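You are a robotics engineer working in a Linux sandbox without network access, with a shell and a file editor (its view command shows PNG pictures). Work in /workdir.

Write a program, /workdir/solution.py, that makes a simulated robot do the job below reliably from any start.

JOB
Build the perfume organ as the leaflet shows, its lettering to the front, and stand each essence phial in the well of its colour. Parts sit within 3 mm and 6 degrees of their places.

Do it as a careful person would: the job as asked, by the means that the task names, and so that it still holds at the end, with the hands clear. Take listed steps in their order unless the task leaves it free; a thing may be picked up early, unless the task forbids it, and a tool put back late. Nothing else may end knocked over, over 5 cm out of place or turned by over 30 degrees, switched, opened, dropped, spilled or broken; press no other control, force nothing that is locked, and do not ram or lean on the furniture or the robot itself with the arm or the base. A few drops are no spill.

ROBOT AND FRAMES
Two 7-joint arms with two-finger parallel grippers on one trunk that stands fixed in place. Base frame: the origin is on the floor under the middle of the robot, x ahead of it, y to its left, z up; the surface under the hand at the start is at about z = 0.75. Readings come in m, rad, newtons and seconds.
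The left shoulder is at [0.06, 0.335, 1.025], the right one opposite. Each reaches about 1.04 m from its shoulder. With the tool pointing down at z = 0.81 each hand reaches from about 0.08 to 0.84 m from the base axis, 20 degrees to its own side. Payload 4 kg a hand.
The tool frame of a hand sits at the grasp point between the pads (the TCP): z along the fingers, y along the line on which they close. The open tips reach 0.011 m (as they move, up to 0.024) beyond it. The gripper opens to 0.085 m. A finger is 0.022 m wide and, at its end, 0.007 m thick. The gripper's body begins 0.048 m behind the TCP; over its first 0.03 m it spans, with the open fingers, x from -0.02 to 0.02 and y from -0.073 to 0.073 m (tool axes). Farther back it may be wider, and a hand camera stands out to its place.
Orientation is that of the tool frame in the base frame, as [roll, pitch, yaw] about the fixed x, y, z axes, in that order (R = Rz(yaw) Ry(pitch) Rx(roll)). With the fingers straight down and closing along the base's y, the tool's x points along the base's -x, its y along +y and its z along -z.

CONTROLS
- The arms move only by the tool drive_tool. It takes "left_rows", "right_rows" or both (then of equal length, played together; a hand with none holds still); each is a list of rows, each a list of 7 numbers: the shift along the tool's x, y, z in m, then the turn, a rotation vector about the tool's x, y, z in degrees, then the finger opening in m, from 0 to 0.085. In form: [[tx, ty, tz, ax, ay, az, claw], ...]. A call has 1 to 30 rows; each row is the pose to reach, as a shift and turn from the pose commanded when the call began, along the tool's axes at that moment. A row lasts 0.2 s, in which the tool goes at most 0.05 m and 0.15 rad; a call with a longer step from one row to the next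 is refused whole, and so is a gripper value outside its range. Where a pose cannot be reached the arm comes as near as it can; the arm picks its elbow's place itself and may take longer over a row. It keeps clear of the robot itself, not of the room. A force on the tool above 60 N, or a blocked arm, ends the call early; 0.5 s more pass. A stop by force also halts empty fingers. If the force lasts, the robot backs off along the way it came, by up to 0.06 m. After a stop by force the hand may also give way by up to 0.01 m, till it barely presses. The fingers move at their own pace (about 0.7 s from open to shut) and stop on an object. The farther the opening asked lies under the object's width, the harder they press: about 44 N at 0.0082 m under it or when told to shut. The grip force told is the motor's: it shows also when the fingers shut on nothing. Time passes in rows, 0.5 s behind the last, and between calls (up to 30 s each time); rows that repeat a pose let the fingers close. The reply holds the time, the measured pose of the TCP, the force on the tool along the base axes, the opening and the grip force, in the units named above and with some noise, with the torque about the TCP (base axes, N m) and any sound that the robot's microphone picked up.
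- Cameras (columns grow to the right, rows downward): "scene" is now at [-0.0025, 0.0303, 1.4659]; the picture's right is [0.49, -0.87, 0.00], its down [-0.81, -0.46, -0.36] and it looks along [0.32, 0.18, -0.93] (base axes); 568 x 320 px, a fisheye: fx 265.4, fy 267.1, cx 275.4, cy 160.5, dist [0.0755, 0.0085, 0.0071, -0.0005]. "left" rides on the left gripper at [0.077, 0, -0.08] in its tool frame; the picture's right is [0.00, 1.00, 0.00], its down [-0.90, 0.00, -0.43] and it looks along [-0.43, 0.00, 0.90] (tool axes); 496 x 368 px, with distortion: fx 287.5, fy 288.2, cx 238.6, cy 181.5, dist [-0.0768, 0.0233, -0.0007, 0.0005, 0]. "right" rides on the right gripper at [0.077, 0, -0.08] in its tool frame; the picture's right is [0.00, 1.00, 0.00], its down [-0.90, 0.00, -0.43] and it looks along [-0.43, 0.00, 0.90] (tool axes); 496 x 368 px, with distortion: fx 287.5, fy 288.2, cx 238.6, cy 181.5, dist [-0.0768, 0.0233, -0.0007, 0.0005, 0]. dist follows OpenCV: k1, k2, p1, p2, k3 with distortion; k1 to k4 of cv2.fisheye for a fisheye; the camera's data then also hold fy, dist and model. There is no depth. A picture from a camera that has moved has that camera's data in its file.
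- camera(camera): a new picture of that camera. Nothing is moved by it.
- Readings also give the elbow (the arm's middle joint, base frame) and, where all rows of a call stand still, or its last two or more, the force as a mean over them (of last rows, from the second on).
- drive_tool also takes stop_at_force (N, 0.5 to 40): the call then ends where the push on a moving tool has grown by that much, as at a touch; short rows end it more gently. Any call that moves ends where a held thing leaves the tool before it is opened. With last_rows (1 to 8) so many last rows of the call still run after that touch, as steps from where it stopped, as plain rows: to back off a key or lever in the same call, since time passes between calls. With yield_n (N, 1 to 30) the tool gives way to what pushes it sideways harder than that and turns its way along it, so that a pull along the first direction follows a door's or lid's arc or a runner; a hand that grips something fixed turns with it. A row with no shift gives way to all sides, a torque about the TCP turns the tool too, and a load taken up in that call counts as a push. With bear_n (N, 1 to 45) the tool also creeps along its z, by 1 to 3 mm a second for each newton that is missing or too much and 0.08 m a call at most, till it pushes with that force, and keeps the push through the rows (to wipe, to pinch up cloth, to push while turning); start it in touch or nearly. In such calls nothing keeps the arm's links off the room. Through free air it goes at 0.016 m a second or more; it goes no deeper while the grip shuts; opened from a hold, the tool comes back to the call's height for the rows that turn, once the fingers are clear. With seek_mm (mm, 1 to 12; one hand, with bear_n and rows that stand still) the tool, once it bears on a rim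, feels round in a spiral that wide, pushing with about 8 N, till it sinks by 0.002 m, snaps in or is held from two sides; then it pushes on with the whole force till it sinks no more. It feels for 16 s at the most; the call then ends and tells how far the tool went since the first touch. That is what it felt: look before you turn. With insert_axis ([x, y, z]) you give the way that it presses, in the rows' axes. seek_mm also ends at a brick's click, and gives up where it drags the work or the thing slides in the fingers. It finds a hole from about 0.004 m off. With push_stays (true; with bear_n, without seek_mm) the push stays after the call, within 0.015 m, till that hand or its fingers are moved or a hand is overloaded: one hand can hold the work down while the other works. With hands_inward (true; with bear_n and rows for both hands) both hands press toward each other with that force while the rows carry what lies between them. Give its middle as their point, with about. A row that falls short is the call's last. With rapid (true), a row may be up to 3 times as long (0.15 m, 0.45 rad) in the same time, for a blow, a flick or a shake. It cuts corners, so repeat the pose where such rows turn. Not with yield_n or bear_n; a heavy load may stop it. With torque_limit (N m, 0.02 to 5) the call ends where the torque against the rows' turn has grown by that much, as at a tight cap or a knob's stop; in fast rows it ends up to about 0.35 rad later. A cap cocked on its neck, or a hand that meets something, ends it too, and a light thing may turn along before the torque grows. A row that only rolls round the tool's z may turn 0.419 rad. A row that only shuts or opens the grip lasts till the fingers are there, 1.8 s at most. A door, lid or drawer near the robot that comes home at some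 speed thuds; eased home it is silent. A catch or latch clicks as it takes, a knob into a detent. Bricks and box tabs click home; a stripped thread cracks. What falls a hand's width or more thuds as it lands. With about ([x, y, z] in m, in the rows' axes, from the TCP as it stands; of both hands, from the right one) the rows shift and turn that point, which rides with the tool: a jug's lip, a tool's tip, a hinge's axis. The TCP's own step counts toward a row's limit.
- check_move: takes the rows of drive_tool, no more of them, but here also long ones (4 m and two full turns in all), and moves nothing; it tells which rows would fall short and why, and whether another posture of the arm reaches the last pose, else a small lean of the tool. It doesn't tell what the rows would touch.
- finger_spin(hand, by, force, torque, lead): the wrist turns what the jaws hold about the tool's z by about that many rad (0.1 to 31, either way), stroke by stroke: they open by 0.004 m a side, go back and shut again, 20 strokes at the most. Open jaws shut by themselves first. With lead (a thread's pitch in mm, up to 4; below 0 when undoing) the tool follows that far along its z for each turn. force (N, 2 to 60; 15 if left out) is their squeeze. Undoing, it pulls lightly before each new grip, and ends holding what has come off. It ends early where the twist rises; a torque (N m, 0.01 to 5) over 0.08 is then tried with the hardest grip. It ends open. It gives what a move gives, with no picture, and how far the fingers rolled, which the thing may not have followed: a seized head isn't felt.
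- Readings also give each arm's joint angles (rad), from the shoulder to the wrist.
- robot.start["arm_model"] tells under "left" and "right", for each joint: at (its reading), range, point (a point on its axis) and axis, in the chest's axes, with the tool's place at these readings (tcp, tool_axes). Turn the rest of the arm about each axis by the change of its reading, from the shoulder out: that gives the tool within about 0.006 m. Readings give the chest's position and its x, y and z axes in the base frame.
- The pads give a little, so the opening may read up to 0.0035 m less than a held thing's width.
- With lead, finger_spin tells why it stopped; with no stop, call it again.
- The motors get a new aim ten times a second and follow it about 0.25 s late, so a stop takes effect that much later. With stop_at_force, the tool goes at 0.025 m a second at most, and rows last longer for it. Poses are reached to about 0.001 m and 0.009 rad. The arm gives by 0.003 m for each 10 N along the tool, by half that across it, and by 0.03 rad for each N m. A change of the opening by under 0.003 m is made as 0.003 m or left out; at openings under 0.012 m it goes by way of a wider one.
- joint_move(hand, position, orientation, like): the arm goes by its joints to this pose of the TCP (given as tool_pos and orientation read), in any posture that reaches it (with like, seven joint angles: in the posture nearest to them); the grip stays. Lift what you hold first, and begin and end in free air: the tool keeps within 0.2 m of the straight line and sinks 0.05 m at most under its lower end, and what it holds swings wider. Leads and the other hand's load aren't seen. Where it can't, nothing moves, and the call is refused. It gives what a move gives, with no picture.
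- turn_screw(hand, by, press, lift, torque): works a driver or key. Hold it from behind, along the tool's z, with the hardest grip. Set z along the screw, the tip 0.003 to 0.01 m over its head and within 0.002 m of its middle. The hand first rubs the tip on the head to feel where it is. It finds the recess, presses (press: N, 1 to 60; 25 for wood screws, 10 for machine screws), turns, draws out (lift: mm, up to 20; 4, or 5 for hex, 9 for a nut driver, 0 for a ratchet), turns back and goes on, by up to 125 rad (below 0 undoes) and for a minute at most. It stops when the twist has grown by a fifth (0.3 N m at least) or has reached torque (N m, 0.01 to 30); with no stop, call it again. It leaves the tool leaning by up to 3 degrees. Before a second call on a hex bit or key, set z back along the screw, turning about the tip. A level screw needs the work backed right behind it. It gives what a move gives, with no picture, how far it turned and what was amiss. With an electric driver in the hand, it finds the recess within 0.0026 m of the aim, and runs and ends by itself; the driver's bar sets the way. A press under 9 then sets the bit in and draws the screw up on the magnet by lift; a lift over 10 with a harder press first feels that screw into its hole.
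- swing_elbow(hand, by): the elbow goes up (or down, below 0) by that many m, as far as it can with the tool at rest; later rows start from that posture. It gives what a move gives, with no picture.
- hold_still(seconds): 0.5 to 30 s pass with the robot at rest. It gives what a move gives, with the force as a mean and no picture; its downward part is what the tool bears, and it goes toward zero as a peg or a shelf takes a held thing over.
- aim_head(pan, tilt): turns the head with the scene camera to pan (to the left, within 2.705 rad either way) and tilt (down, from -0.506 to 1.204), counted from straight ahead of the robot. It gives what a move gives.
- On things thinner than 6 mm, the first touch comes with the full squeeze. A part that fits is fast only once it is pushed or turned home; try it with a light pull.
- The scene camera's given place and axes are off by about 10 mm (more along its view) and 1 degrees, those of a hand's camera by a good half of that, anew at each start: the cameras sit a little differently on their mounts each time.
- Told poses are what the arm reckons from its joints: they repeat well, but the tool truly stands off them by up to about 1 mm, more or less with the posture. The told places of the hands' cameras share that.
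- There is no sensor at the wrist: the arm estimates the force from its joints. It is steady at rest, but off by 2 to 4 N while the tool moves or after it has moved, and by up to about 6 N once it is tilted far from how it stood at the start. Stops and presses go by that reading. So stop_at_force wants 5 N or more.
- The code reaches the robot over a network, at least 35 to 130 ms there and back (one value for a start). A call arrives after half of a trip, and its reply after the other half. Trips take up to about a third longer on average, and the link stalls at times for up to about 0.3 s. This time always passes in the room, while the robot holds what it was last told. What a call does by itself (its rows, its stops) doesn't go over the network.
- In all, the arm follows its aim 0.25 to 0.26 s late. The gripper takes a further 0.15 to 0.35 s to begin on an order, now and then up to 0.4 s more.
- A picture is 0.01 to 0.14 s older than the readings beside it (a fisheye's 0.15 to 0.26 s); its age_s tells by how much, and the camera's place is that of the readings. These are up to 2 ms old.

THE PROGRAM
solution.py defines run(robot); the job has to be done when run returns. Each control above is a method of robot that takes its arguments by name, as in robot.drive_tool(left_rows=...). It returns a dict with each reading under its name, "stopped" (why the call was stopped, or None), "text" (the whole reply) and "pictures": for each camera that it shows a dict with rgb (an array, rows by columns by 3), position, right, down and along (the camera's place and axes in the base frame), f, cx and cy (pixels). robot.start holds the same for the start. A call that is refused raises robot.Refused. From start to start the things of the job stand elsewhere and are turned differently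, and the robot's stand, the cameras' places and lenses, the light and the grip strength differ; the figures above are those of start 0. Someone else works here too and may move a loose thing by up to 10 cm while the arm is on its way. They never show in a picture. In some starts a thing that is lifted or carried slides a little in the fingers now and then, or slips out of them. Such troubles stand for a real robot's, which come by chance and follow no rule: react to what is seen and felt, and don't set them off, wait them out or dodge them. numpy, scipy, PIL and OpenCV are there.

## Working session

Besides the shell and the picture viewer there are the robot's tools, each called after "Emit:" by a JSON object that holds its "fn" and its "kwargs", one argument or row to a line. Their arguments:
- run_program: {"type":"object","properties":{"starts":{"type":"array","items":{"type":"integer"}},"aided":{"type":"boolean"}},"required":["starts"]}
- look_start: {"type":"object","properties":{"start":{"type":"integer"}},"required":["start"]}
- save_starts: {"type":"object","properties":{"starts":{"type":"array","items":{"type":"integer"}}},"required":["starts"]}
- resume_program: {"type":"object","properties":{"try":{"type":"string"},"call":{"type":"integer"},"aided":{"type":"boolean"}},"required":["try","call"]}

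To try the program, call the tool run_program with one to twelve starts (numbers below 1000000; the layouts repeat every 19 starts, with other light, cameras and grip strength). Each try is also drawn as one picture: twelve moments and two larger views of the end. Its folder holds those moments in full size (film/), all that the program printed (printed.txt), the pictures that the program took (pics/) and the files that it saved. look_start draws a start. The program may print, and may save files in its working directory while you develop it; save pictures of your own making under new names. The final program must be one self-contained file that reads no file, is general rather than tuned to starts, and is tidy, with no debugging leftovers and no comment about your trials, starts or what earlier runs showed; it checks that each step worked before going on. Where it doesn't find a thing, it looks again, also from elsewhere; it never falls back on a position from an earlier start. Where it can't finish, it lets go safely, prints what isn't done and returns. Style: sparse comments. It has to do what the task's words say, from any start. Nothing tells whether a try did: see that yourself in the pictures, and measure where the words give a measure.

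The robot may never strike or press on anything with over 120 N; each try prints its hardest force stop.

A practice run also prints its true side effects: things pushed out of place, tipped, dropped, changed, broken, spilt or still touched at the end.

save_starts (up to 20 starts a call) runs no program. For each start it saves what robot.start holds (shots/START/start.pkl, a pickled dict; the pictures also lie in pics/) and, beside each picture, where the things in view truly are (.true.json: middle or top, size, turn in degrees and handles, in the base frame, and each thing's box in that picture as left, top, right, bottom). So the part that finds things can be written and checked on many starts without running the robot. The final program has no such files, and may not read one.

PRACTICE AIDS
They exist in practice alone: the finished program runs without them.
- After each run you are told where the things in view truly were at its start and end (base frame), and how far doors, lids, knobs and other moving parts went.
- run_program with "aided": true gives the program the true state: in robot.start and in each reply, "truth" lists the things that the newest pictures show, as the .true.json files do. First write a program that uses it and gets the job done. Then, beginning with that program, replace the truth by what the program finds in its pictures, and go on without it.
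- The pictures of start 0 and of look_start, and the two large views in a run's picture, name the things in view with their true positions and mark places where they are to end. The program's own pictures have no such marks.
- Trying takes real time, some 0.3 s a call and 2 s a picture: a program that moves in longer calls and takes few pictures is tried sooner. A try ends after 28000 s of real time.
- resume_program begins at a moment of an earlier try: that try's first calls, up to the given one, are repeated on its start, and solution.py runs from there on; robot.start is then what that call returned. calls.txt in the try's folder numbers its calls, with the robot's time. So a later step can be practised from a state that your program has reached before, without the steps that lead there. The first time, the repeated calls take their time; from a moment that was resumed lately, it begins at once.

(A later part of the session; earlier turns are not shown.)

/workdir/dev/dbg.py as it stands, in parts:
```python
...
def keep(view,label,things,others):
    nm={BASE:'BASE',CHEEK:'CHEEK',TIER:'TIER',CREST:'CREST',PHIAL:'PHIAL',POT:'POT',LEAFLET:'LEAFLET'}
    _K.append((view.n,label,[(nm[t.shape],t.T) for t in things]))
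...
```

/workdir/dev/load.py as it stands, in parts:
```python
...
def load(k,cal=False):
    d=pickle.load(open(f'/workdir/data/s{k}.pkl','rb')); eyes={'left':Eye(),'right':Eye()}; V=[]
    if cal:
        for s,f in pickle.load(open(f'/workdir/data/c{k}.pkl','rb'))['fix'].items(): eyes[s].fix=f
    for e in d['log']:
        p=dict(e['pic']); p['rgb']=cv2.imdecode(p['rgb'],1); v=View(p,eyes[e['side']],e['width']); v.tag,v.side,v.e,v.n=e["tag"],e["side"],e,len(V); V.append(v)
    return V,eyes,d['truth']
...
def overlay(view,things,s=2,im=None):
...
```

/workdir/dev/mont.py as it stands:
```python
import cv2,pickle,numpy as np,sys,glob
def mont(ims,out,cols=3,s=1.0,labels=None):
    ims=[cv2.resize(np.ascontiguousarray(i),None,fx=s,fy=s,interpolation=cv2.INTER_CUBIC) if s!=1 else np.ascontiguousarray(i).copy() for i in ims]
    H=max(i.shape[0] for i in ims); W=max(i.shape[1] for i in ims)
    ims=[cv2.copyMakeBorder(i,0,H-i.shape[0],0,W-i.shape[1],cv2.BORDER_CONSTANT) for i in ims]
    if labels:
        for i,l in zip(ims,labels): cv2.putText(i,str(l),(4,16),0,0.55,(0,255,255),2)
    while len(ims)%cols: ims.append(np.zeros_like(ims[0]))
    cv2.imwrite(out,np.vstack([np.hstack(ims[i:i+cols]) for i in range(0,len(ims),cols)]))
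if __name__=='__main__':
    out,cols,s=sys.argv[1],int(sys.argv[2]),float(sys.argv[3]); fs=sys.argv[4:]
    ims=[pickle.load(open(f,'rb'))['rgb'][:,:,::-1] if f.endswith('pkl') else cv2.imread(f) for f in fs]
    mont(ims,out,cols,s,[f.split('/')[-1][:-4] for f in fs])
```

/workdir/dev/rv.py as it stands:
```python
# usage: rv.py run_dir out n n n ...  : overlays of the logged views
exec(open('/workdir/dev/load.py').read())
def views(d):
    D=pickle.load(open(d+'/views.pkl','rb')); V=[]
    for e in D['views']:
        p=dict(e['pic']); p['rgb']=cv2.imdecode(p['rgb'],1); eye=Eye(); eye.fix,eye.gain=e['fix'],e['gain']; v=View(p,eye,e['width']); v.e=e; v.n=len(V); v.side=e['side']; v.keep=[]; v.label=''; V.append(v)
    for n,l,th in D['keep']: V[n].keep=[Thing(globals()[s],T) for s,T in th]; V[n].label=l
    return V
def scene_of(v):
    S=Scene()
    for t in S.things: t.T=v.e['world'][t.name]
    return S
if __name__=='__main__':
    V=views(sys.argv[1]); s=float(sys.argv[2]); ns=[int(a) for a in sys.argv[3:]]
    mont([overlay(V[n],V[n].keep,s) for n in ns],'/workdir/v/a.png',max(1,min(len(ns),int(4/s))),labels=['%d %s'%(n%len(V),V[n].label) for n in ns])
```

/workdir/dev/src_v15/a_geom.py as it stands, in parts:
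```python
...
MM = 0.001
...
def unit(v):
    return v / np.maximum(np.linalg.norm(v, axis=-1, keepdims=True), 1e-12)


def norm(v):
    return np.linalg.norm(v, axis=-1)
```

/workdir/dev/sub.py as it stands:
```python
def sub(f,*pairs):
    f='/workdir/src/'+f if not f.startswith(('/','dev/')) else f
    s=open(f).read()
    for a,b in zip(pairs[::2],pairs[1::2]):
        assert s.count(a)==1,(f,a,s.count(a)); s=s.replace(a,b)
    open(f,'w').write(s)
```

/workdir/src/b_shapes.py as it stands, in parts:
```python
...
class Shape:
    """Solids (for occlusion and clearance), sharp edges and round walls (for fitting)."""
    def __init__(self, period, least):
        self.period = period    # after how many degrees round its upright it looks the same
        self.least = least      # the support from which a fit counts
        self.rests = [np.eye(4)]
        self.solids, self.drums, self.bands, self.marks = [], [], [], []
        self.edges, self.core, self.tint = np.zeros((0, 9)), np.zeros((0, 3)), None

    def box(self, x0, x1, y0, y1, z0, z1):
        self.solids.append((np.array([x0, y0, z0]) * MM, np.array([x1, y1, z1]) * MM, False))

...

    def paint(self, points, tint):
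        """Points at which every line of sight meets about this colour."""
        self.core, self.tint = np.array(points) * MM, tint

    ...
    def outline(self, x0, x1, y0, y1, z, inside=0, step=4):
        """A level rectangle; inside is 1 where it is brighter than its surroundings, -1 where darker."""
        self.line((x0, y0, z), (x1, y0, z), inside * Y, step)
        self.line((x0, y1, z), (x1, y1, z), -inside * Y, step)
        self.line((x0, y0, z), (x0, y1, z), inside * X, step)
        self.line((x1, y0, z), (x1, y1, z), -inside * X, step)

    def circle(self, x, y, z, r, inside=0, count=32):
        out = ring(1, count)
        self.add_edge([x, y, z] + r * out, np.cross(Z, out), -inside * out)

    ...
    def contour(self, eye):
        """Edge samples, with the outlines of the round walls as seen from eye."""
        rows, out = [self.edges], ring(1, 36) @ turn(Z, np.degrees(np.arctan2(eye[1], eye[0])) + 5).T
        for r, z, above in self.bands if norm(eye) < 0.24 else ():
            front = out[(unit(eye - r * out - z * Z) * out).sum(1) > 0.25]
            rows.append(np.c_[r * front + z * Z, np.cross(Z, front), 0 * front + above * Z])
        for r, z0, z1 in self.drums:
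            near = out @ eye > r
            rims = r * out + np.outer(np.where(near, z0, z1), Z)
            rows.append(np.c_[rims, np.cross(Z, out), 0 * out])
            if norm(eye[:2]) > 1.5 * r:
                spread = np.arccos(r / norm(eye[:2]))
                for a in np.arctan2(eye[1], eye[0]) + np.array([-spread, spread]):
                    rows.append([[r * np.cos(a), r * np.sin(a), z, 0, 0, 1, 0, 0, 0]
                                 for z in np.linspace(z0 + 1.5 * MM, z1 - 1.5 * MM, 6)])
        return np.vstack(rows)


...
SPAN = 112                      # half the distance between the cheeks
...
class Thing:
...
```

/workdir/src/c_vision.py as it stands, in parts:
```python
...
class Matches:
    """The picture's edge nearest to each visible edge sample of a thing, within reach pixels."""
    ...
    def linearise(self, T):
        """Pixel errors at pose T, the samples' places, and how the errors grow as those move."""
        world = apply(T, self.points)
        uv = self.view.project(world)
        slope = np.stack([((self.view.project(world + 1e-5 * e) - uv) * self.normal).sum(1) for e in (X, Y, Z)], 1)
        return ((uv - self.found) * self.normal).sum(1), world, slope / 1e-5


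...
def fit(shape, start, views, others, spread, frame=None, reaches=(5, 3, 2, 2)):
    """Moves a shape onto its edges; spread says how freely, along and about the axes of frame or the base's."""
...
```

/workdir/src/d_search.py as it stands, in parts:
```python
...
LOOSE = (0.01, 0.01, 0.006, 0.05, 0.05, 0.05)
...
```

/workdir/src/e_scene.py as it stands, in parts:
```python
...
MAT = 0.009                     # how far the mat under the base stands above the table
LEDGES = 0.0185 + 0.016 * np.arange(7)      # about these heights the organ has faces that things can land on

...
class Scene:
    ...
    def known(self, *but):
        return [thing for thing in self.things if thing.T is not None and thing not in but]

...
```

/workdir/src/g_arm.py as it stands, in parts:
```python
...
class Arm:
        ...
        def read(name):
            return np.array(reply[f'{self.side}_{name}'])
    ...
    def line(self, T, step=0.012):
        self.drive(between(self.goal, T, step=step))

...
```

View /workdir/start0/pics/000_scene.png

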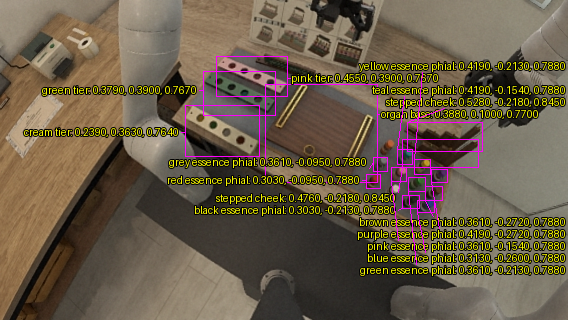

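```bash
cd /workdir && cat dev/load.py; ls runs/016_start25 runs/016_start25/film | head -40; sed -n 1,200p runs/016_start25/log.txt | grep -n -E "cal|cheek|tier|crest|seat|in \[|BLOCK|SEEK" | grep -v "nb \|found" | cut -c1-150 | head -70
```

```text
import sys,glob,pickle,time,os; sys.path.insert(0,'/workdir/dev')
exec("".join(open(f).read() for f in sorted(glob.glob("/workdir/src/*.py"))))
dbg=lambda *a:None; seen=keep=lambda *a:None
from mont import mont
np.set_printoptions(precision=2,suppress=True,linewidth=170)
STARTS=sorted(int(f.split('/s')[-1][:-4]) for f in glob.glob('/workdir/data/s*.pkl'))
def load(k,cal=False):
    d=pickle.load(open(f'/workdir/data/s{k}.pkl','rb')); eyes={'left':Eye(),'right':Eye()}; V=[]
    if cal:
        for s,f in pickle.load(open(f'/workdir/data/c{k}.pkl','rb'))['fix'].items(): eyes[s].fix=f
    for e in d['log']:
        p=dict(e['pic']); p['rgb']=cv2.imdecode(p['rgb'],1); v=View(p,eyes[e['side']],e['width']); v.tag,v.side,v.e,v.n=e["tag"],e["side"],e,len(V); V.append(v)
    return V,eyes,d['truth']
def bgr(v): return np.uint8(v.rgb[:,:,::-1]).copy()
def overlay(view,things,s=2,im=None):
    im=cv2.resize(bgr(view),None,fx=s,fy=s,interpolation=cv2.INTER_CUBIC) if im is None else im
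    for thing in things:
        if thing.T is None: continue
        m=Matches(view,thing,[t for t in things if t is not thing],2)
        if not len(m.points): continue
        uv=view.project(apply(thing.T,m.points)); e=m.linearise(thing.T)[0]
        for a,w,r in zip(uv,m.weight,e): cv2.circle(im,tuple(int(x) for x in (a+.5)*s*16-8),14,(0,255,0) if w>.5 and abs(r)<.9 else (0,0,255),-1,cv2.LINE_AA,4)
    return im
WOOD_=np.array([118,88,72.])
def loadn(k):
    V,eyes,tr=load(k,True); c=pickle.load(open(f'/workdir/data/c{k}.pkl','rb'))
    P=np.array([[x,y,14] for x in range(-90,91,10) for y in range(-60,101,10)])*MM
    for s in ('right','left'):
        cs=np.array([c_ for c_ in (v.colour(apply(c['base'][s],P)) for v in V if v.side==s) if c_ is not None]); eyes[s].gain=WOOD_/np.median(cs,0)
    return V,eyes,tr,c
def world(k):
    S=Scene(); w=pickle.load(open(f'/workdir/data/w{k}.pkl','rb'))
    for p in S.things: p.T=w[p.name]
    return S
runs/016_start25:
calls.txt
film
film.png
log.txt
pics
printed.txt
solution.py
views.pkl

runs/016_start25/film:
00_0s.png
01_49s.png
02_74s.png
03_142s.png
04_208s.png
05_260s.png
06_379s.png
07_486s.png
08_688s.png
09_947s.png
10_1053s.png
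11_1186s.png
24:cal left 11 [ -0.7  -0.8  -9.    2.7  -8.2 -17.1] [466.2  20.  758.1] -175.92611107349336
25:cal right 12 [ 0.7 -0.1 -5.6  5.5  1.3  4.6] [467.3  20.6 759.5] -176.17342015792048
26:left cheek right 2.8 call 67
27:  confirm left cheek [28] 0.90 0.82 172 hue 0.2 [ 0.7  0.5  0.4  0.4 -1.4 -7. ]
31:  confirm left cheek [29] 0.88 0.68 158 hue 0.1 [-0.2  0.6  0.4 -0.3  0.6  2.5]
32:  confirm left cheek [30] 0.88 0.84 138 hue 0.3 [-0.3 -0.3 -0.5 -0.   1.6  1.7]
35: seat 1.00 13 [ 0.6  0.   0.   0.  -0.   0.2]
37: seat 1.00 12 [-0.4 -0.   0.   0.  -0.   0.1]
38: in [ 0.2 -0.4  0.5 -4.7 -2.  -0.2] [ 0.9 -1.8  4.7] None
39:  confirm left cheek [33] 0.91 0.90 177 hue 0.2 [-0.2  0.3 -0.6  0.8 -0.1 -0.3]
40:right cheek right 1.5 call 86
41:  confirm right cheek [34] 0.94 0.94 174 hue 0.1 [ 0.7  0.1  0.5  0.5 -1.2 -6.5]
46:  confirm right cheek [35] 0.87 0.68 159 hue 0.2 [-0.4  0.1 -0.  -0.1  0.3 -2. ]
47:  confirm right cheek [36] 0.92 0.92 138 hue 0.4 [ 0.1 -0.3 -0.4  0.8 -1.  -0.5]
50: seat 1.00 10 [ 0.5 -0.4  0.1 -0.  -0.   0.3]
52: seat 1.00 16 [-0.4 -0.   0.   0.   0.   0.4]
53: in [-0.2 -0.4  0.3 -5.4 -0.7  2.7] [ 0.5 -0.1  0.1] stopped in row 16 
54:  confirm right cheek [39] 0.96 0.96 173 hue 0.2 [-0.2  0.2 -0.1  1.1 -0.2  4.3]
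55:green tier left 1.7 call 105
56:  confirm green tier [40] 0.99 0.98 221 hue 0.3 [-0.  -0.5  0.1  1.  -0.1 -0.6]
58:  confirm green tier [41] 0.99 0.98 188 hue 0.3 [0.  0.1 0.5 1.1 0.  0.2]
59:  confirm green tier [42] 0.97 0.95 144 hue 0.3 [ 0.1  0.  -0.2  0.3 -0.   0.2]
62: seat 0.93 63 [-1.6  0.3 -0.2 -0.   0.  -5.6]
64: seat 0.97 60 [-0.2 -0.5  0.   0.   0.  -0.5]
65: BLOCKED [  0.3  -0.5   9.7   2.5 -10.   -3.5] [-0.3 -0.8  0. ] stopped in row 10 
67: seat 0.97 64 [-0.1  0.3 -0.   0.   0.  -0.2]
69: seat 1.00 55 [ 0.2 -0.5  0.2  0.1  0.  -0.2]
70: in [-0.6  0.1 -0.4  2.4  3.6 -1.1] [-1.3 -1.1  4.3] None
71:  confirm green tier [47] 1.00 0.99 221 hue 0.2 [ 0.   0.3 -0.6 -0.1  0.3  0.7]
72:pink tier left 3.6 call 132
73:  confirm pink tier [48] 1.00 1.00 221 hue 0.2 [-0.1 -0.5 -0.1  1.1 -0.1 -4.1]
76:  confirm pink tier [49] 1.00 1.00 192 hue 0.2 [ 0.1 -0.   0.4  1.3  0.   0.2]
77:  confirm pink tier [50] 1.00 1.00 155 hue 0.2 [ 0.  -0.2 -0.   0.1  0.   0.3]
80: seat 0.99 68 [ 0.  -0.1  0.1  0.   0.   2.2]
82: seat 0.97 63 [-0.2 -0.   0.   0.   0.  -1.2]
83: in [-0.4  0.1 -0.6  0.4  0.5 -1. ] [-0.2  0.2  4.6] None
84:  confirm pink tier [53] 0.99 0.98 221 hue 0.1 [-0.   0.2 -1.  -0.  -0.4 -0. ]
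85:cream tier left 1.5 call 151
86:  confirm cream tier [54] 1.00 1.00 221 hue 0.2 [-0.3 -0.5 -0.2  1.3  0.  -1.8]
87:  confirm cream tier [55] 1.00 1.00 188 hue 0.3 [0.1 0.1 0.3 1.5 0.  0.1]
88:  confirm cream tier [56] 1.00 1.00 144 hue 0.3 [ 0.  -0.1  0.2  0.4  0.   0.1]
91: seat 1.00 44 [ 0.3 -0.3 -0.  -0.   0.  -0.3]
93: seat 0.98 40 [-0.2 -0.4 -0.  -0.  -0.   0.2]
94: in [-0.8 -0.1 -1.   2.8  3.8 -0.8] [-0.3  1.8  4.7] None
95:  confirm cream tier [59] 1.00 1.00 221 hue 0.2 [ 0.5  0.1 -1.1 -0.3  0.3  3.3]
96:crest left 2.1 call 170
97:  confirm crest [60] 0.85 0.64 252 hue 6.0 [ 0.2 -0.2 -0.4 -0.5  3.1 -3.7]
98:  confirm crest [61] 0.81 0.67 217 hue 6.0 [-0.3  0.2  1.2 -0.3  2.4  1.1]
100:  confirm crest [62] 0.69 0.53 174 hue 6.0 [-0.2  0.   0.1 -0.4 -3.  -3.6]
104: seat 0.98 52 [-1.5  0.2 -0.  -0.  -0.   1.4]
107: seat 1.00 48 [ 0.3 -0.2  0.   0.  -0.  -0.3]
108: BLOCKED [ 0.5  0.3 11.3  8.  -8.1  4.3] [ 1.1  0.  -1.2] stopped in row 10 
111: seat 1.00 52 [-0.2  0.4  0.   0.  -0.   0.2]
114: seat 1.00 48 [-0.1 -0.3 -0.  -0.  -0.   0.1]
115: BLOCKED [ 0.6  0.  11.3 -5.8 -5.4  3.7] [0.  0.5 1.5] stopped in row 8 (
116: SEEK [ 0.3 -1.1 11.3 -2.8 -3.4 -4.3] [-0.2 -2.   5.7] None
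119: seat 1.00 48 [ 1.2 -0.7  0.   0.   0.  -1.1]
122: seat 1.00 48 [-1.   0.6  0.   0.  -0.   0.9]
123: BLOCKED [ 0.7  0.1 11.3  3.7 -4.3  2.7] [ 0.9 -0.7  1.1] stopped in row 9 (
124: SEEK [-0.2 -1.2 11.4  4.6  2.7 18.7] [-0.6 -2.4  3.4] None
127: seat 0.98 50 [-0.3  0.1  0.   0.  -0.   0.2]
130: seat 1.00 48 [ 0.1 -0.1  0.   0.  -0.  -0.1]
131: BLOCKED [ 0.2  0.6 11.4  3.2 -1.1  1.8] [-0.1  0.4  0.2] stopped in row 9 (
132: SEEK [ 1.  -0.6 11.4  6.2 -0.1 -4.2] [1.3 0.1 3.6] None
133:TROUBLE 211 ('the crest does not go in',) None
136:  confirm crest [72] 0.82 0.50 252 hue 6.0 [ 0.1 -0.  -0.3  0.1  2.2  3.3]
137:  confirm green tier [73, 74, 75, 76, 77, 78] 0.99 0.98 1057 hue 0.3 [ 3.3  0.1  1.1 -1.  -0.7 -1.1]
138:  confirm pink tier [73, 74, 75, 76, 77, 78] 1.00 1.00 899 hue 0.3 [ 3.4  0.2  1.7 -1.1 -1.1  0.7]
139:  confirm cream tier [73, 74, 75, 76, 77, 78] 0.99 0.98 741 hue 0.1 [ 2.9  0.6  1.9 -0.7 -3.1  5.4]
144:TROUBLE 232 ('no grip for the green tier',) None
```

```bash
cd /workdir && grep -n -E "crest" runs/016_start23/log.txt | cut -c1-150 | head -40; grep -n -E "^ grip|^ hand|SLID" runs/016_start23/log.txt | tail -5
```

```text
23:  found crest 0.80 hue 0.1 lean 95 [543.7 178.2 758.6]
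24:  found crest 0.80 hue 0.1 lean 95 [543.7 178.2 758.6]
108:  confirm crest [80, 81, 82, 83, 84, 85] 0.73 0.72 607 hue 0.2 [-0.1 -0.5  0.2  0.   3.  -0.2]
115:  confirm crest [86, 87, 88, 89, 90, 91] 0.74 0.73 604 hue 0.1 [-0.2  0.   0.2  0.4  3.3 -0. ]
122:  confirm crest [92, 93, 94, 95, 96, 97] 0.73 0.73 605 hue 0.2 [-0.1  0.1  0.1 -0.1  3.5 -0.4]
128:  confirm crest [98, 99, 100, 101, 102, 103] 0.77 0.70 615 hue 0.1 [ 0.1 -0.  -0.3  1.2  4.1 -0.2]
134:  confirm crest [104, 105, 106, 107, 108, 109] 0.77 0.80 607 hue 0.2 [-0.1 -0.1  0.2 -0.9  3.7 -0. ]
140:  confirm crest [110, 111, 112, 113, 114, 115] 0.79 0.75 612 hue 0.2 [-0.   0.2 -0.1  0.5  3.7  1. ]
153:crest left 3.3 right 1.0 call 305
155:  confirm crest [122] 0.66 0.51 152 hue 0.1 [ 0.   0.5 -0.9 -0.2  2.3 -2.8]
156:  confirm crest [123] 0.79 0.49 169 hue 0.1 [ 0.4  1.2 -2.8 -1.2 -1.  -1. ]
157:TROUBLE 313 ('the fingers meet something at the crest',) None
159:  confirm crest [124, 125, 126, 127, 128, 129] 0.72 0.74 1258 hue 0.1 [-0.2 -1.   3.6 -0.3  3.5  1.7]
160:crest left 3.2 right 1.3 call 325
162:  confirm crest [130] 0.70 0.48 106 hue 0.0 [-0.2  0.7 -1.5 -0.5  1.8 -3.4]
163:  confirm crest [131] 0.79 0.51 147 hue 0.1 [ 0.3  1.2 -1.6 -0.5 -0.8  3.6]
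164:TROUBLE 334 ('the fingers meet something at the crest',) None
166:  confirm crest [132, 133, 134, 135, 136, 137] 0.71 0.72 1260 hue 0.1 [-0.  -1.8  3.2  0.9  2.8  0. ]
167:crest left 3.6 right 1.4 call 346
169:  confirm crest [138] 0.63 0.47 224 hue 0.2 [ 0.2 -3.6 -1.4 -1.4  0.7  2. ]
171:  confirm crest [139] 0.68 0.29 216 hue 0.1 [-0.2  0.   0.  -3.5 -0.5 -2.1]
173:  confirm crest [140] 0.68 0.47 189 hue 0.2 [-0.2  1.3  0.9 -2.1 -1.7 -1.9]
178:  confirm crest [142] 0.84 0.85 259 hue 6.0 [  3.6   0.4   5.4 -17.1 -17.8  -0.5]
180:  confirm crest [143] 0.78 0.63 218 hue 6.0 [ 0.4  0.5 -0.6 -5.3 -2.2 -4.3]
181:  confirm crest [144] 0.83 0.51 176 hue 6.0 [ 0.2  0.4 -0.3  2.   1.   2.8]
183: NOTE swing right crest
184:TROUBLE 371 ('no way for the crest',) None
185:TROUBLE 371 ('no place to set the crest down',) None
186:TROUBLE 371 ('no place to set the crest down',) None
187:TROUBLE 371 ('no place to set the crest down',) None
188:TROUBLE 371 ('no place to set the crest down',) None
189:TROUBLE 371 ('no place to set the crest down',) None
190:TROUBLE 371 ('no place to set the crest down',) None
191:TROUBLE 371 ('no place to set the crest down',) None
192:TROUBLE 371 ('no place to set the crest down',) None
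193:TROUBLE 371 ('no place to set the crest down',) None
194:TROUBLE 371 ('no place to set the crest down',) None
195:TROUBLE 371 ('no place to set the crest down',) None
196:TROUBLE 371 ('no place to set the crest down',) None
197:TROUBLE 371 ('no place to set the crest down',) None
147: hand 119 0.99 0.97 124 [ 0.4  0.   0.  -0.1 -0.3  0.2]
149: hand 120 0.99 0.97 124 [ 0.  -0.  -0.  -0.1 -0.4  0.2]
174: grip 46.5 [2.1 1.9 4. ]
176: hand 141 0.51 0.35 173 [-0.5  0.1  0.9 -3.1  8.1  2.6]
182: grip 12.0 [ 0.  -2.3  3. ]
```

```bash
cd /workdir && python3 dev/rv.py runs/016_start23 2 122 123 139 141
```

```text
(no output)
```

View /workdir/v/a.png

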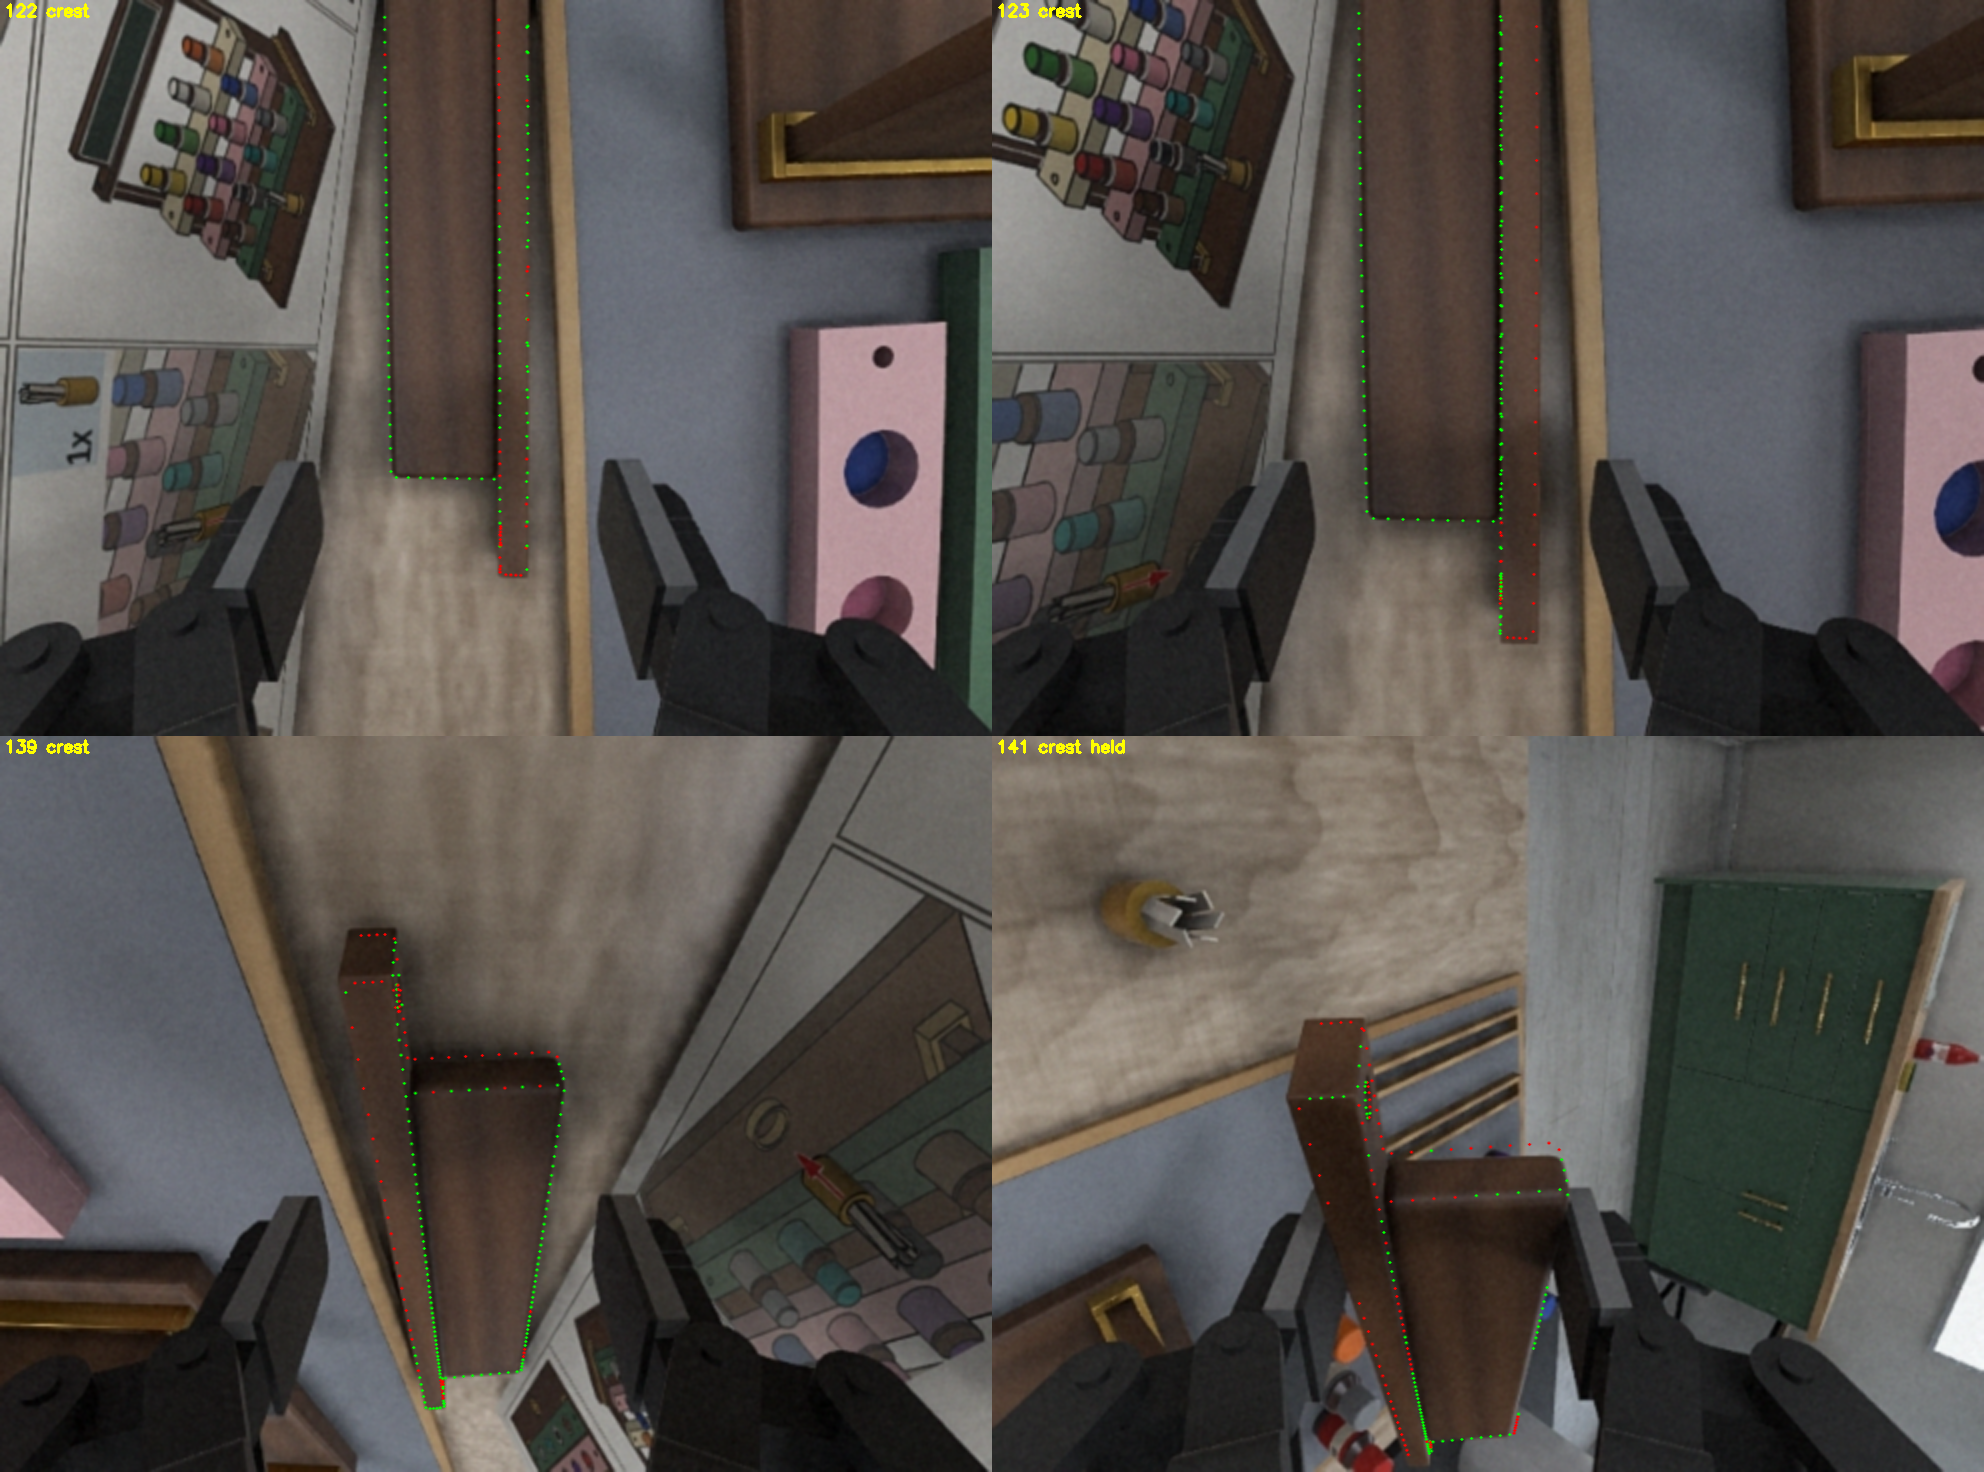

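```bash
cd /workdir && python3 - <<'E'
import json,glob
for k in (0,4):
    f=sorted(glob.glob(f'shots/{k}/pics/*true.json'))
    seen=set()
    for x in f:
        d=json.load(open(x))
        for t in (d if isinstance(d,list) else d.get('things',d)):
            n=t['name']
            if n not in seen and 'phial' not in n: seen.add(n); print(k,{a:b for a,b in t.items() if a!='box'})
E
cat dev/ba.py | head -60
```

```text
0 {'name': 'organ base', 'centre': [0.388, 0.1, 0.77], 'size': [0.27, 0.22, 0.023], 'yaw': -90.0, 'tilt': 0, 'foot_top_z': [0.759, 0.782]}
0 {'name': 'stepped cheek', 'centre': [0.476, -0.218, 0.845], 'size': [0.01, 0.162, 0.172], 'yaw': -180.0, 'tilt': 0, 'foot_top_z': [0.759, 0.931]}
0 {'name': 'green tier', 'centre': [0.379, 0.39, 0.767], 'size': [0.244, 0.044, 0.017], 'yaw': -90.0, 'tilt': 0, 'foot_top_z': [0.759, 0.776]}
0 {'name': 'pink tier', 'centre': [0.455, 0.39, 0.767], 'size': [0.244, 0.044, 0.017], 'yaw': -90.0, 'tilt': 0, 'foot_top_z': [0.759, 0.776]}
0 {'name': 'cream tier', 'centre': [0.239, 0.363, 0.764], 'size': [0.244, 0.044, 0.017], 'yaw': -91.0, 'tilt': 12, 'foot_top_z': [0.75, 0.777]}
4 {'name': 'organ base', 'centre': [0.371, 0.049, 0.77], 'size': [0.27, 0.22, 0.023], 'yaw': -88.0, 'tilt': 0, 'foot_top_z': [0.759, 0.782]}
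4 {'name': 'stepped cheek', 'centre': [0.47, -0.265, 0.845], 'size': [0.01, 0.162, 0.172], 'yaw': -178.0, 'tilt': 0, 'foot_top_z': [0.759, 0.931]}
4 {'name': 'green tier', 'centre': [0.351, 0.339, 0.767], 'size': [0.244, 0.044, 0.017], 'yaw': -88.0, 'tilt': 0, 'foot_top_z': [0.759, 0.776]}
4 {'name': 'pink tier', 'centre': [0.427, 0.342, 0.767], 'size': [0.244, 0.044, 0.017], 'yaw': -88.0, 'tilt': 0, 'foot_top_z': [0.759, 0.776]}
4 {'name': 'cream tier', 'centre': [0.275, 0.336, 0.767], 'size': [0.244, 0.044, 0.017], 'yaw': -88.0, 'tilt': 0, 'foot_top_z': [0.759, 0.776]}
import cv2,pickle,numpy as np,glob,sys,itertools
from scipy.spatial.transform import Rotation as Rot
from scipy.optimize import least_squares
def camR(p): 
    M=np.column_stack([p['right'],p['down'],p['along']]); u,_,v=np.linalg.svd(M); return u@v
def pose(p,c):
    R=camR(p); return np.array(p['position'])+R@c[:3], R@Rot.from_rotvec(c[3:6]).as_matrix()
def KD(p,c):
    c=np.r_[c,np.zeros(11-len(c))]
    K=np.array([[p['f']*(1+c[6]),0,p['cx']+c[7]*300],[0,p['fy']*(1+c[6]+c[10]),p['cy']+c[8]*300],[0,0,1]]); d=np.array(p['dist'],float); d[0]+=c[9]; return K,d
def proj(p,c,X):
    t,R=pose(p,c); K,d=KD(p,c); q=(np.atleast_2d(X)-t)@R
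    x,y=q[:,0]/q[:,2],q[:,1]/q[:,2]; r=x*x+y*y; s=1+d[0]*r+d[1]*r*r
    return np.c_[K[0,0]*(x*s+2*d[2]*x*y+d[3]*(r+2*x*x))+K[0,2],K[1,1]*(y*s+d[2]*(r+2*y*y)+2*d[3]*x*y)+K[1,2]]
def rays(p,c,uv):
    t,R=pose(p,c); K,d=KD(p,c)
    n=cv2.undistortPointsIter(np.float64(uv).reshape(-1,1,2),K,d,None,None,(3,20,1e-9)).reshape(-1,2)
    v=np.c_[n,np.ones(len(n))]@R.T; return t,v/np.linalg.norm(v,axis=1)[:,None]
if __name__=='__main__':
  for tag in 'rl':
    fs=sorted(glob.glob(f'runs/004_start0/{tag}*.pkl'))
    if tag=='r': fs=[f for f in fs if not 6<=int(f[-6:-4])<=12]
    P=[pickle.load(open(f,'rb')) for f in fs]
    print([np.round(p['tool_R'].T@(p['position']-p['tool_p']),4) for p in P[:3]])
    sift=cv2.SIFT_create(contrastThreshold=0.01); F=[]
    for p in P:
        g=cv2.resize(cv2.cvtColor(p['rgb'],cv2.COLOR_RGB2GRAY),None,fx=2,fy=2,interpolation=cv2.INTER_CUBIC)
        m=np.full(g.shape,255,np.uint8); m[450:,:330]=0; m[450:,660:]=0
        k,d=sift.detectAndCompute(g,m); F.append(((np.array([x.pt for x in k])-0.25+0.5)/2-0.5,d))
    M=[]
    for i,j in itertools.combinations(range(len(P)),2):
        mm=[a for a,b in cv2.BFMatcher().knnMatch(F[i][1],F[j][1],k=2) if a.distance<0.7*b.distance]
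        if len(mm)<8: continue
        M.append((i,j,F[i][0][[a.queryIdx for a in mm]],F[j][0][[a.trainIdx for a in mm]]))
    def res(c,M,full=False):
        out=[];Z=[]
        for i,j,a,b in M:
            t1,v1=rays(P[i],c,a); t2,v2=rays(P[j],c,b); n=np.cross(v1,v2); nn=np.linalg.norm(n,axis=1)
            s1=np.einsum('ij,ij->i',np.cross(t2-t1,v2),n)/nn**2; s2=np.einsum('ij,ij->i',np.cross(t2-t1,v1),n)/nn**2
            e=(n@(t2-t1))/nn/np.hypot(s1,s2)*287; out.append(e); Z.append((t1+v1*s1[:,None]))
        return (out,Z) if full else np.concatenate(out)
    c=np.zeros(6)
    for thr,n in [(12,6),(3,6),(2,6),(2,7),(2,11)]:
        c=np.r_[c,np.zeros(n-len(c))]
        o,Z=res(c,M,True); M2=[]
        for (i,j,a,b),e,z in zip(M,o,Z):
            k=(abs(e)<thr)&(z[:,2]>0.72)&(z[:,2]<0.95)
            if k.sum()>5: M2.append((i,j,a[k],b[k]))
        r=least_squares(res,c,args=(M2,),loss='cauchy',f_scale=0.5,x_scale=0.01); c=r.x
        sd=np.sqrt(np.diag(np.linalg.inv(r.jac.T@r.jac)))*0.4
        print(tag,len(r.fun),np.round(np.median(abs(r.fun)),3),np.round(c*1000,2),np.round(sd*1000,2))
        z=np.concatenate(res(c,M2,True)[1])[:,2]; h,e=np.histogram(z,np.arange(.735,.83,.001)); print('  z',[(round(e[k]+.0005,4),h[k]) for k in np.argsort(-h)[:7]])
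        pickle.dump(c,open(f'dev/cal_{tag}{n}.pkl','wb'))
```

```bash
cd /workdir && cat > dev/t_crest.py <<'E'
exec(open('/workdir/dev/rv.py').read().split("if __name__")[0])
def make(L,W,H,l,t,top,r):
    s = Shape(180, 0.55)
    s.box(-L, L, -W, W, 0, H); s.box(-l, l, -t, t, H, top)
    s.outline(-L, L, -W, W, H); s.outline(-l+r, l-r, -t+r, t-r, top - r)
    for x in (-SPAN, SPAN): s.circle(x, 0, H, 3.3, -1, 16)
    s.solids[1]=(np.array([-l+r,-t+r,H])*MM,np.array([l-r,t-r,top-r])*MM,False)
    for side in (-1, 1):
        s.line((-L, W * side, 0), (L, W * side, 0), step=8)
        for end in (-1, 1):
            s.line((L * end, W * side, 0), (L * end, W * side, H))
            s.line(((l-r) * end, (t-r) * side, H), ((l-r) * end, (t-r) * side, top))
    return s
G=[]
V=views('runs/016_start23')
for ns in ([122,123,124,125,126,127,128,129,130,131,132,133,134,135,136,137,138,139,140],[141],[142,143,144]):
    vs=[V[n] for n in ns]; k=[v for v in vs if v.label.startswith('crest')]; T=k[len(k)//2].keep[0].T
    G.append((vs,T,[t for t in scene_of(vs[0]).known() if t.name!='crest']))
for run in ('016_start21','016_start24','016_start25','015_start19','015_start20'):
    V=views('runs/'+run); vs=[v for v in V if v.label=='crest'][:3]
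    G.append((vs,vs[1].keep[0].T,[t for t in scene_of(vs[0]).known() if t.name!='crest']))
def score(p,show=False):
    s=make(*p); tot=0;o=[]
    for vs,T,others in G:
        f=fit(s,T,vs,others,LOOSE); th=Thing(s,f.T); a=b=0
        for v in vs:
            m=Matches(v,th,others,2)
            if len(m.points): e=m.linearise(f.T)[0]; a+=(m.weight*np.exp(-0.5*(e/0.6)**2)).sum(); b+=len(e)
        tot+=a/b*(3 if len(vs)>5 else 1); o.append('%.2f'%f.support)
    if show: print(np.round(p,2),'%.3f'%tot,*o,flush=True)
    return tot
p=np.array([122,9,9,90,6,46,0.0]); best=score(p,True)
for step in (0.8,0.4,0.2):
    for _ in range(2):
        for i in range(6):
            for d in (step,-step):
                q=p.copy(); q[i]+=d; s=score(q)
                if s>best+1e-3: p,best=q,s; break
    score(p,True)
E
python3 dev/t_crest.py
```

```text
[122.   9.   9.  90.   6.  46.   0.] 6.242 0.71 0.60 0.79 0.76 0.78 0.73 0.86 0.69
[122.    9.    9.8  89.2   6.   45.2   0. ] 6.620 0.84 0.63 0.79 0.73 0.82 0.76 0.86 0.71
[121.6   9.   10.2  88.8   6.   45.2   0. ] 6.644 0.82 0.67 0.80 0.72 0.81 0.75 0.85 0.70
[121.8   9.   10.   88.8   5.8  45.2   0. ] 6.783 0.84 0.69 0.78 0.76 0.83 0.78 0.85 0.72
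```

```bash
cd /workdir && python3 - <<'E'
exec(open('/workdir/dev/sub.py').read())
sub('b_shapes.py',
"""        self.solids, self.drums, self.bands, self.marks = [], [], [], []""",
"""        self.solids, self.drums, self.bands, self.marks, self.arrises = [], [], [], [], []""",
"""    def paint(self, points, tint):""",
"""    def arris(self, a, b, r, first, second):
        \"\"\"The edge from a to b, rounded off with radius r, between faces that look these two ways.\"\"\"
        axis = np.linspace(a, b, int(norm(np.subtract(b, a)) / 4) + 2)[1:-1] - r * (first + second)
        self.arrises.append((axis * MM, r * MM, first, second))

    def paint(self, points, tint):""",
"""        for r, z0, z1 in self.drums:
            near""",
"""        for axis, r, first, second in self.arrises:
            tangents = 0 * axis + np.cross(first, second)
            normals = unit(np.cross(tangents, eye - axis))
            normals *= np.sign(normals @ (first + second))[:, None]
            rows.append(np.c_[axis + r * normals, tangents, 0 * axis][np.minimum(normals @ first, normals @ second) > -0.03])
        for r, z0, z1 in self.drums:
            near""")
s=open('dev/t_crest.py').read()
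a=s.index('def make'); b=s.index('G=[]')
s=s[:a]+'''def make(L,W,H,l,t,top,r):
    s = Shape(180, 0.55); k=0.3*r
    s.box(-L, L, -W, W, 0, H); s.box(-l+k, l-k, -t+k, t-k, H, top-k)
    s.outline(-L, L, -W, W, H)
    for x in (-SPAN, SPAN): s.circle(x, 0, H, 3.3, -1, 16)
    for side in (-1, 1):
        s.line((-L, W * side, 0), (L, W * side, 0), step=8)
        s.arris((-l+r,t*side,top),(l-r,t*side,top),r,side*Y,Z)
        s.arris((l*side,-t,top),(l*side,t,top),r,side*X,Z)
        for end in (-1, 1):
            s.line((L * end, W * side, 0), (L * end, W * side, H))
            s.arris((l * end, t * side, H), (l * end, t * side, top),r,side*Y,end*X)
    return s
'''+s[b:]
s=s.replace("[122,9,9,90,6,46,0.0]","[122,9,10,90,6,46,2.5]").replace("range(6)","range(7)")
open('dev/t_crest.py','w').write(s)
E
python3 dev/t_crest.py
```

```text
[122.    9.   10.   90.    6.   46.    2.5] 6.750 0.84 0.65 0.79 0.69 0.84 0.76 0.84 0.71
[121.2   9.   10.   90.    6.   46.    4.1] 6.789 0.86 0.67 0.80 0.71 0.84 0.76 0.84 0.70
[121.6   9.    9.6  90.4   6.   45.6   4.1] 6.935 0.86 0.76 0.81 0.72 0.82 0.78 0.85 0.70
[121.6   9.    9.6  90.4   6.   45.6   4.1] 6.935 0.86 0.76 0.81 0.72 0.82 0.78 0.85 0.70
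```

```bash
cd /workdir && cat > dev/t_crest2.py <<'E'
exec(open('/workdir/dev/t_crest.py').read().split("p=np.array")[0])
s=make(122,9,9.8,90,6,46,3.5); ims=[]
for g,i in ((0,17),(1,0),(2,2),(3,2),(5,1),(7,2)):
    vs,T,o=G[g]; f=fit(s,T,vs,o,LOOSE); ims.append(overlay(vs[i],[Thing(s,f.T)],3)[100:,400:1100])
mont(ims,'/workdir/v/a.png',3)
E
python3 dev/t_crest2.py
```

```text
(no output)
```

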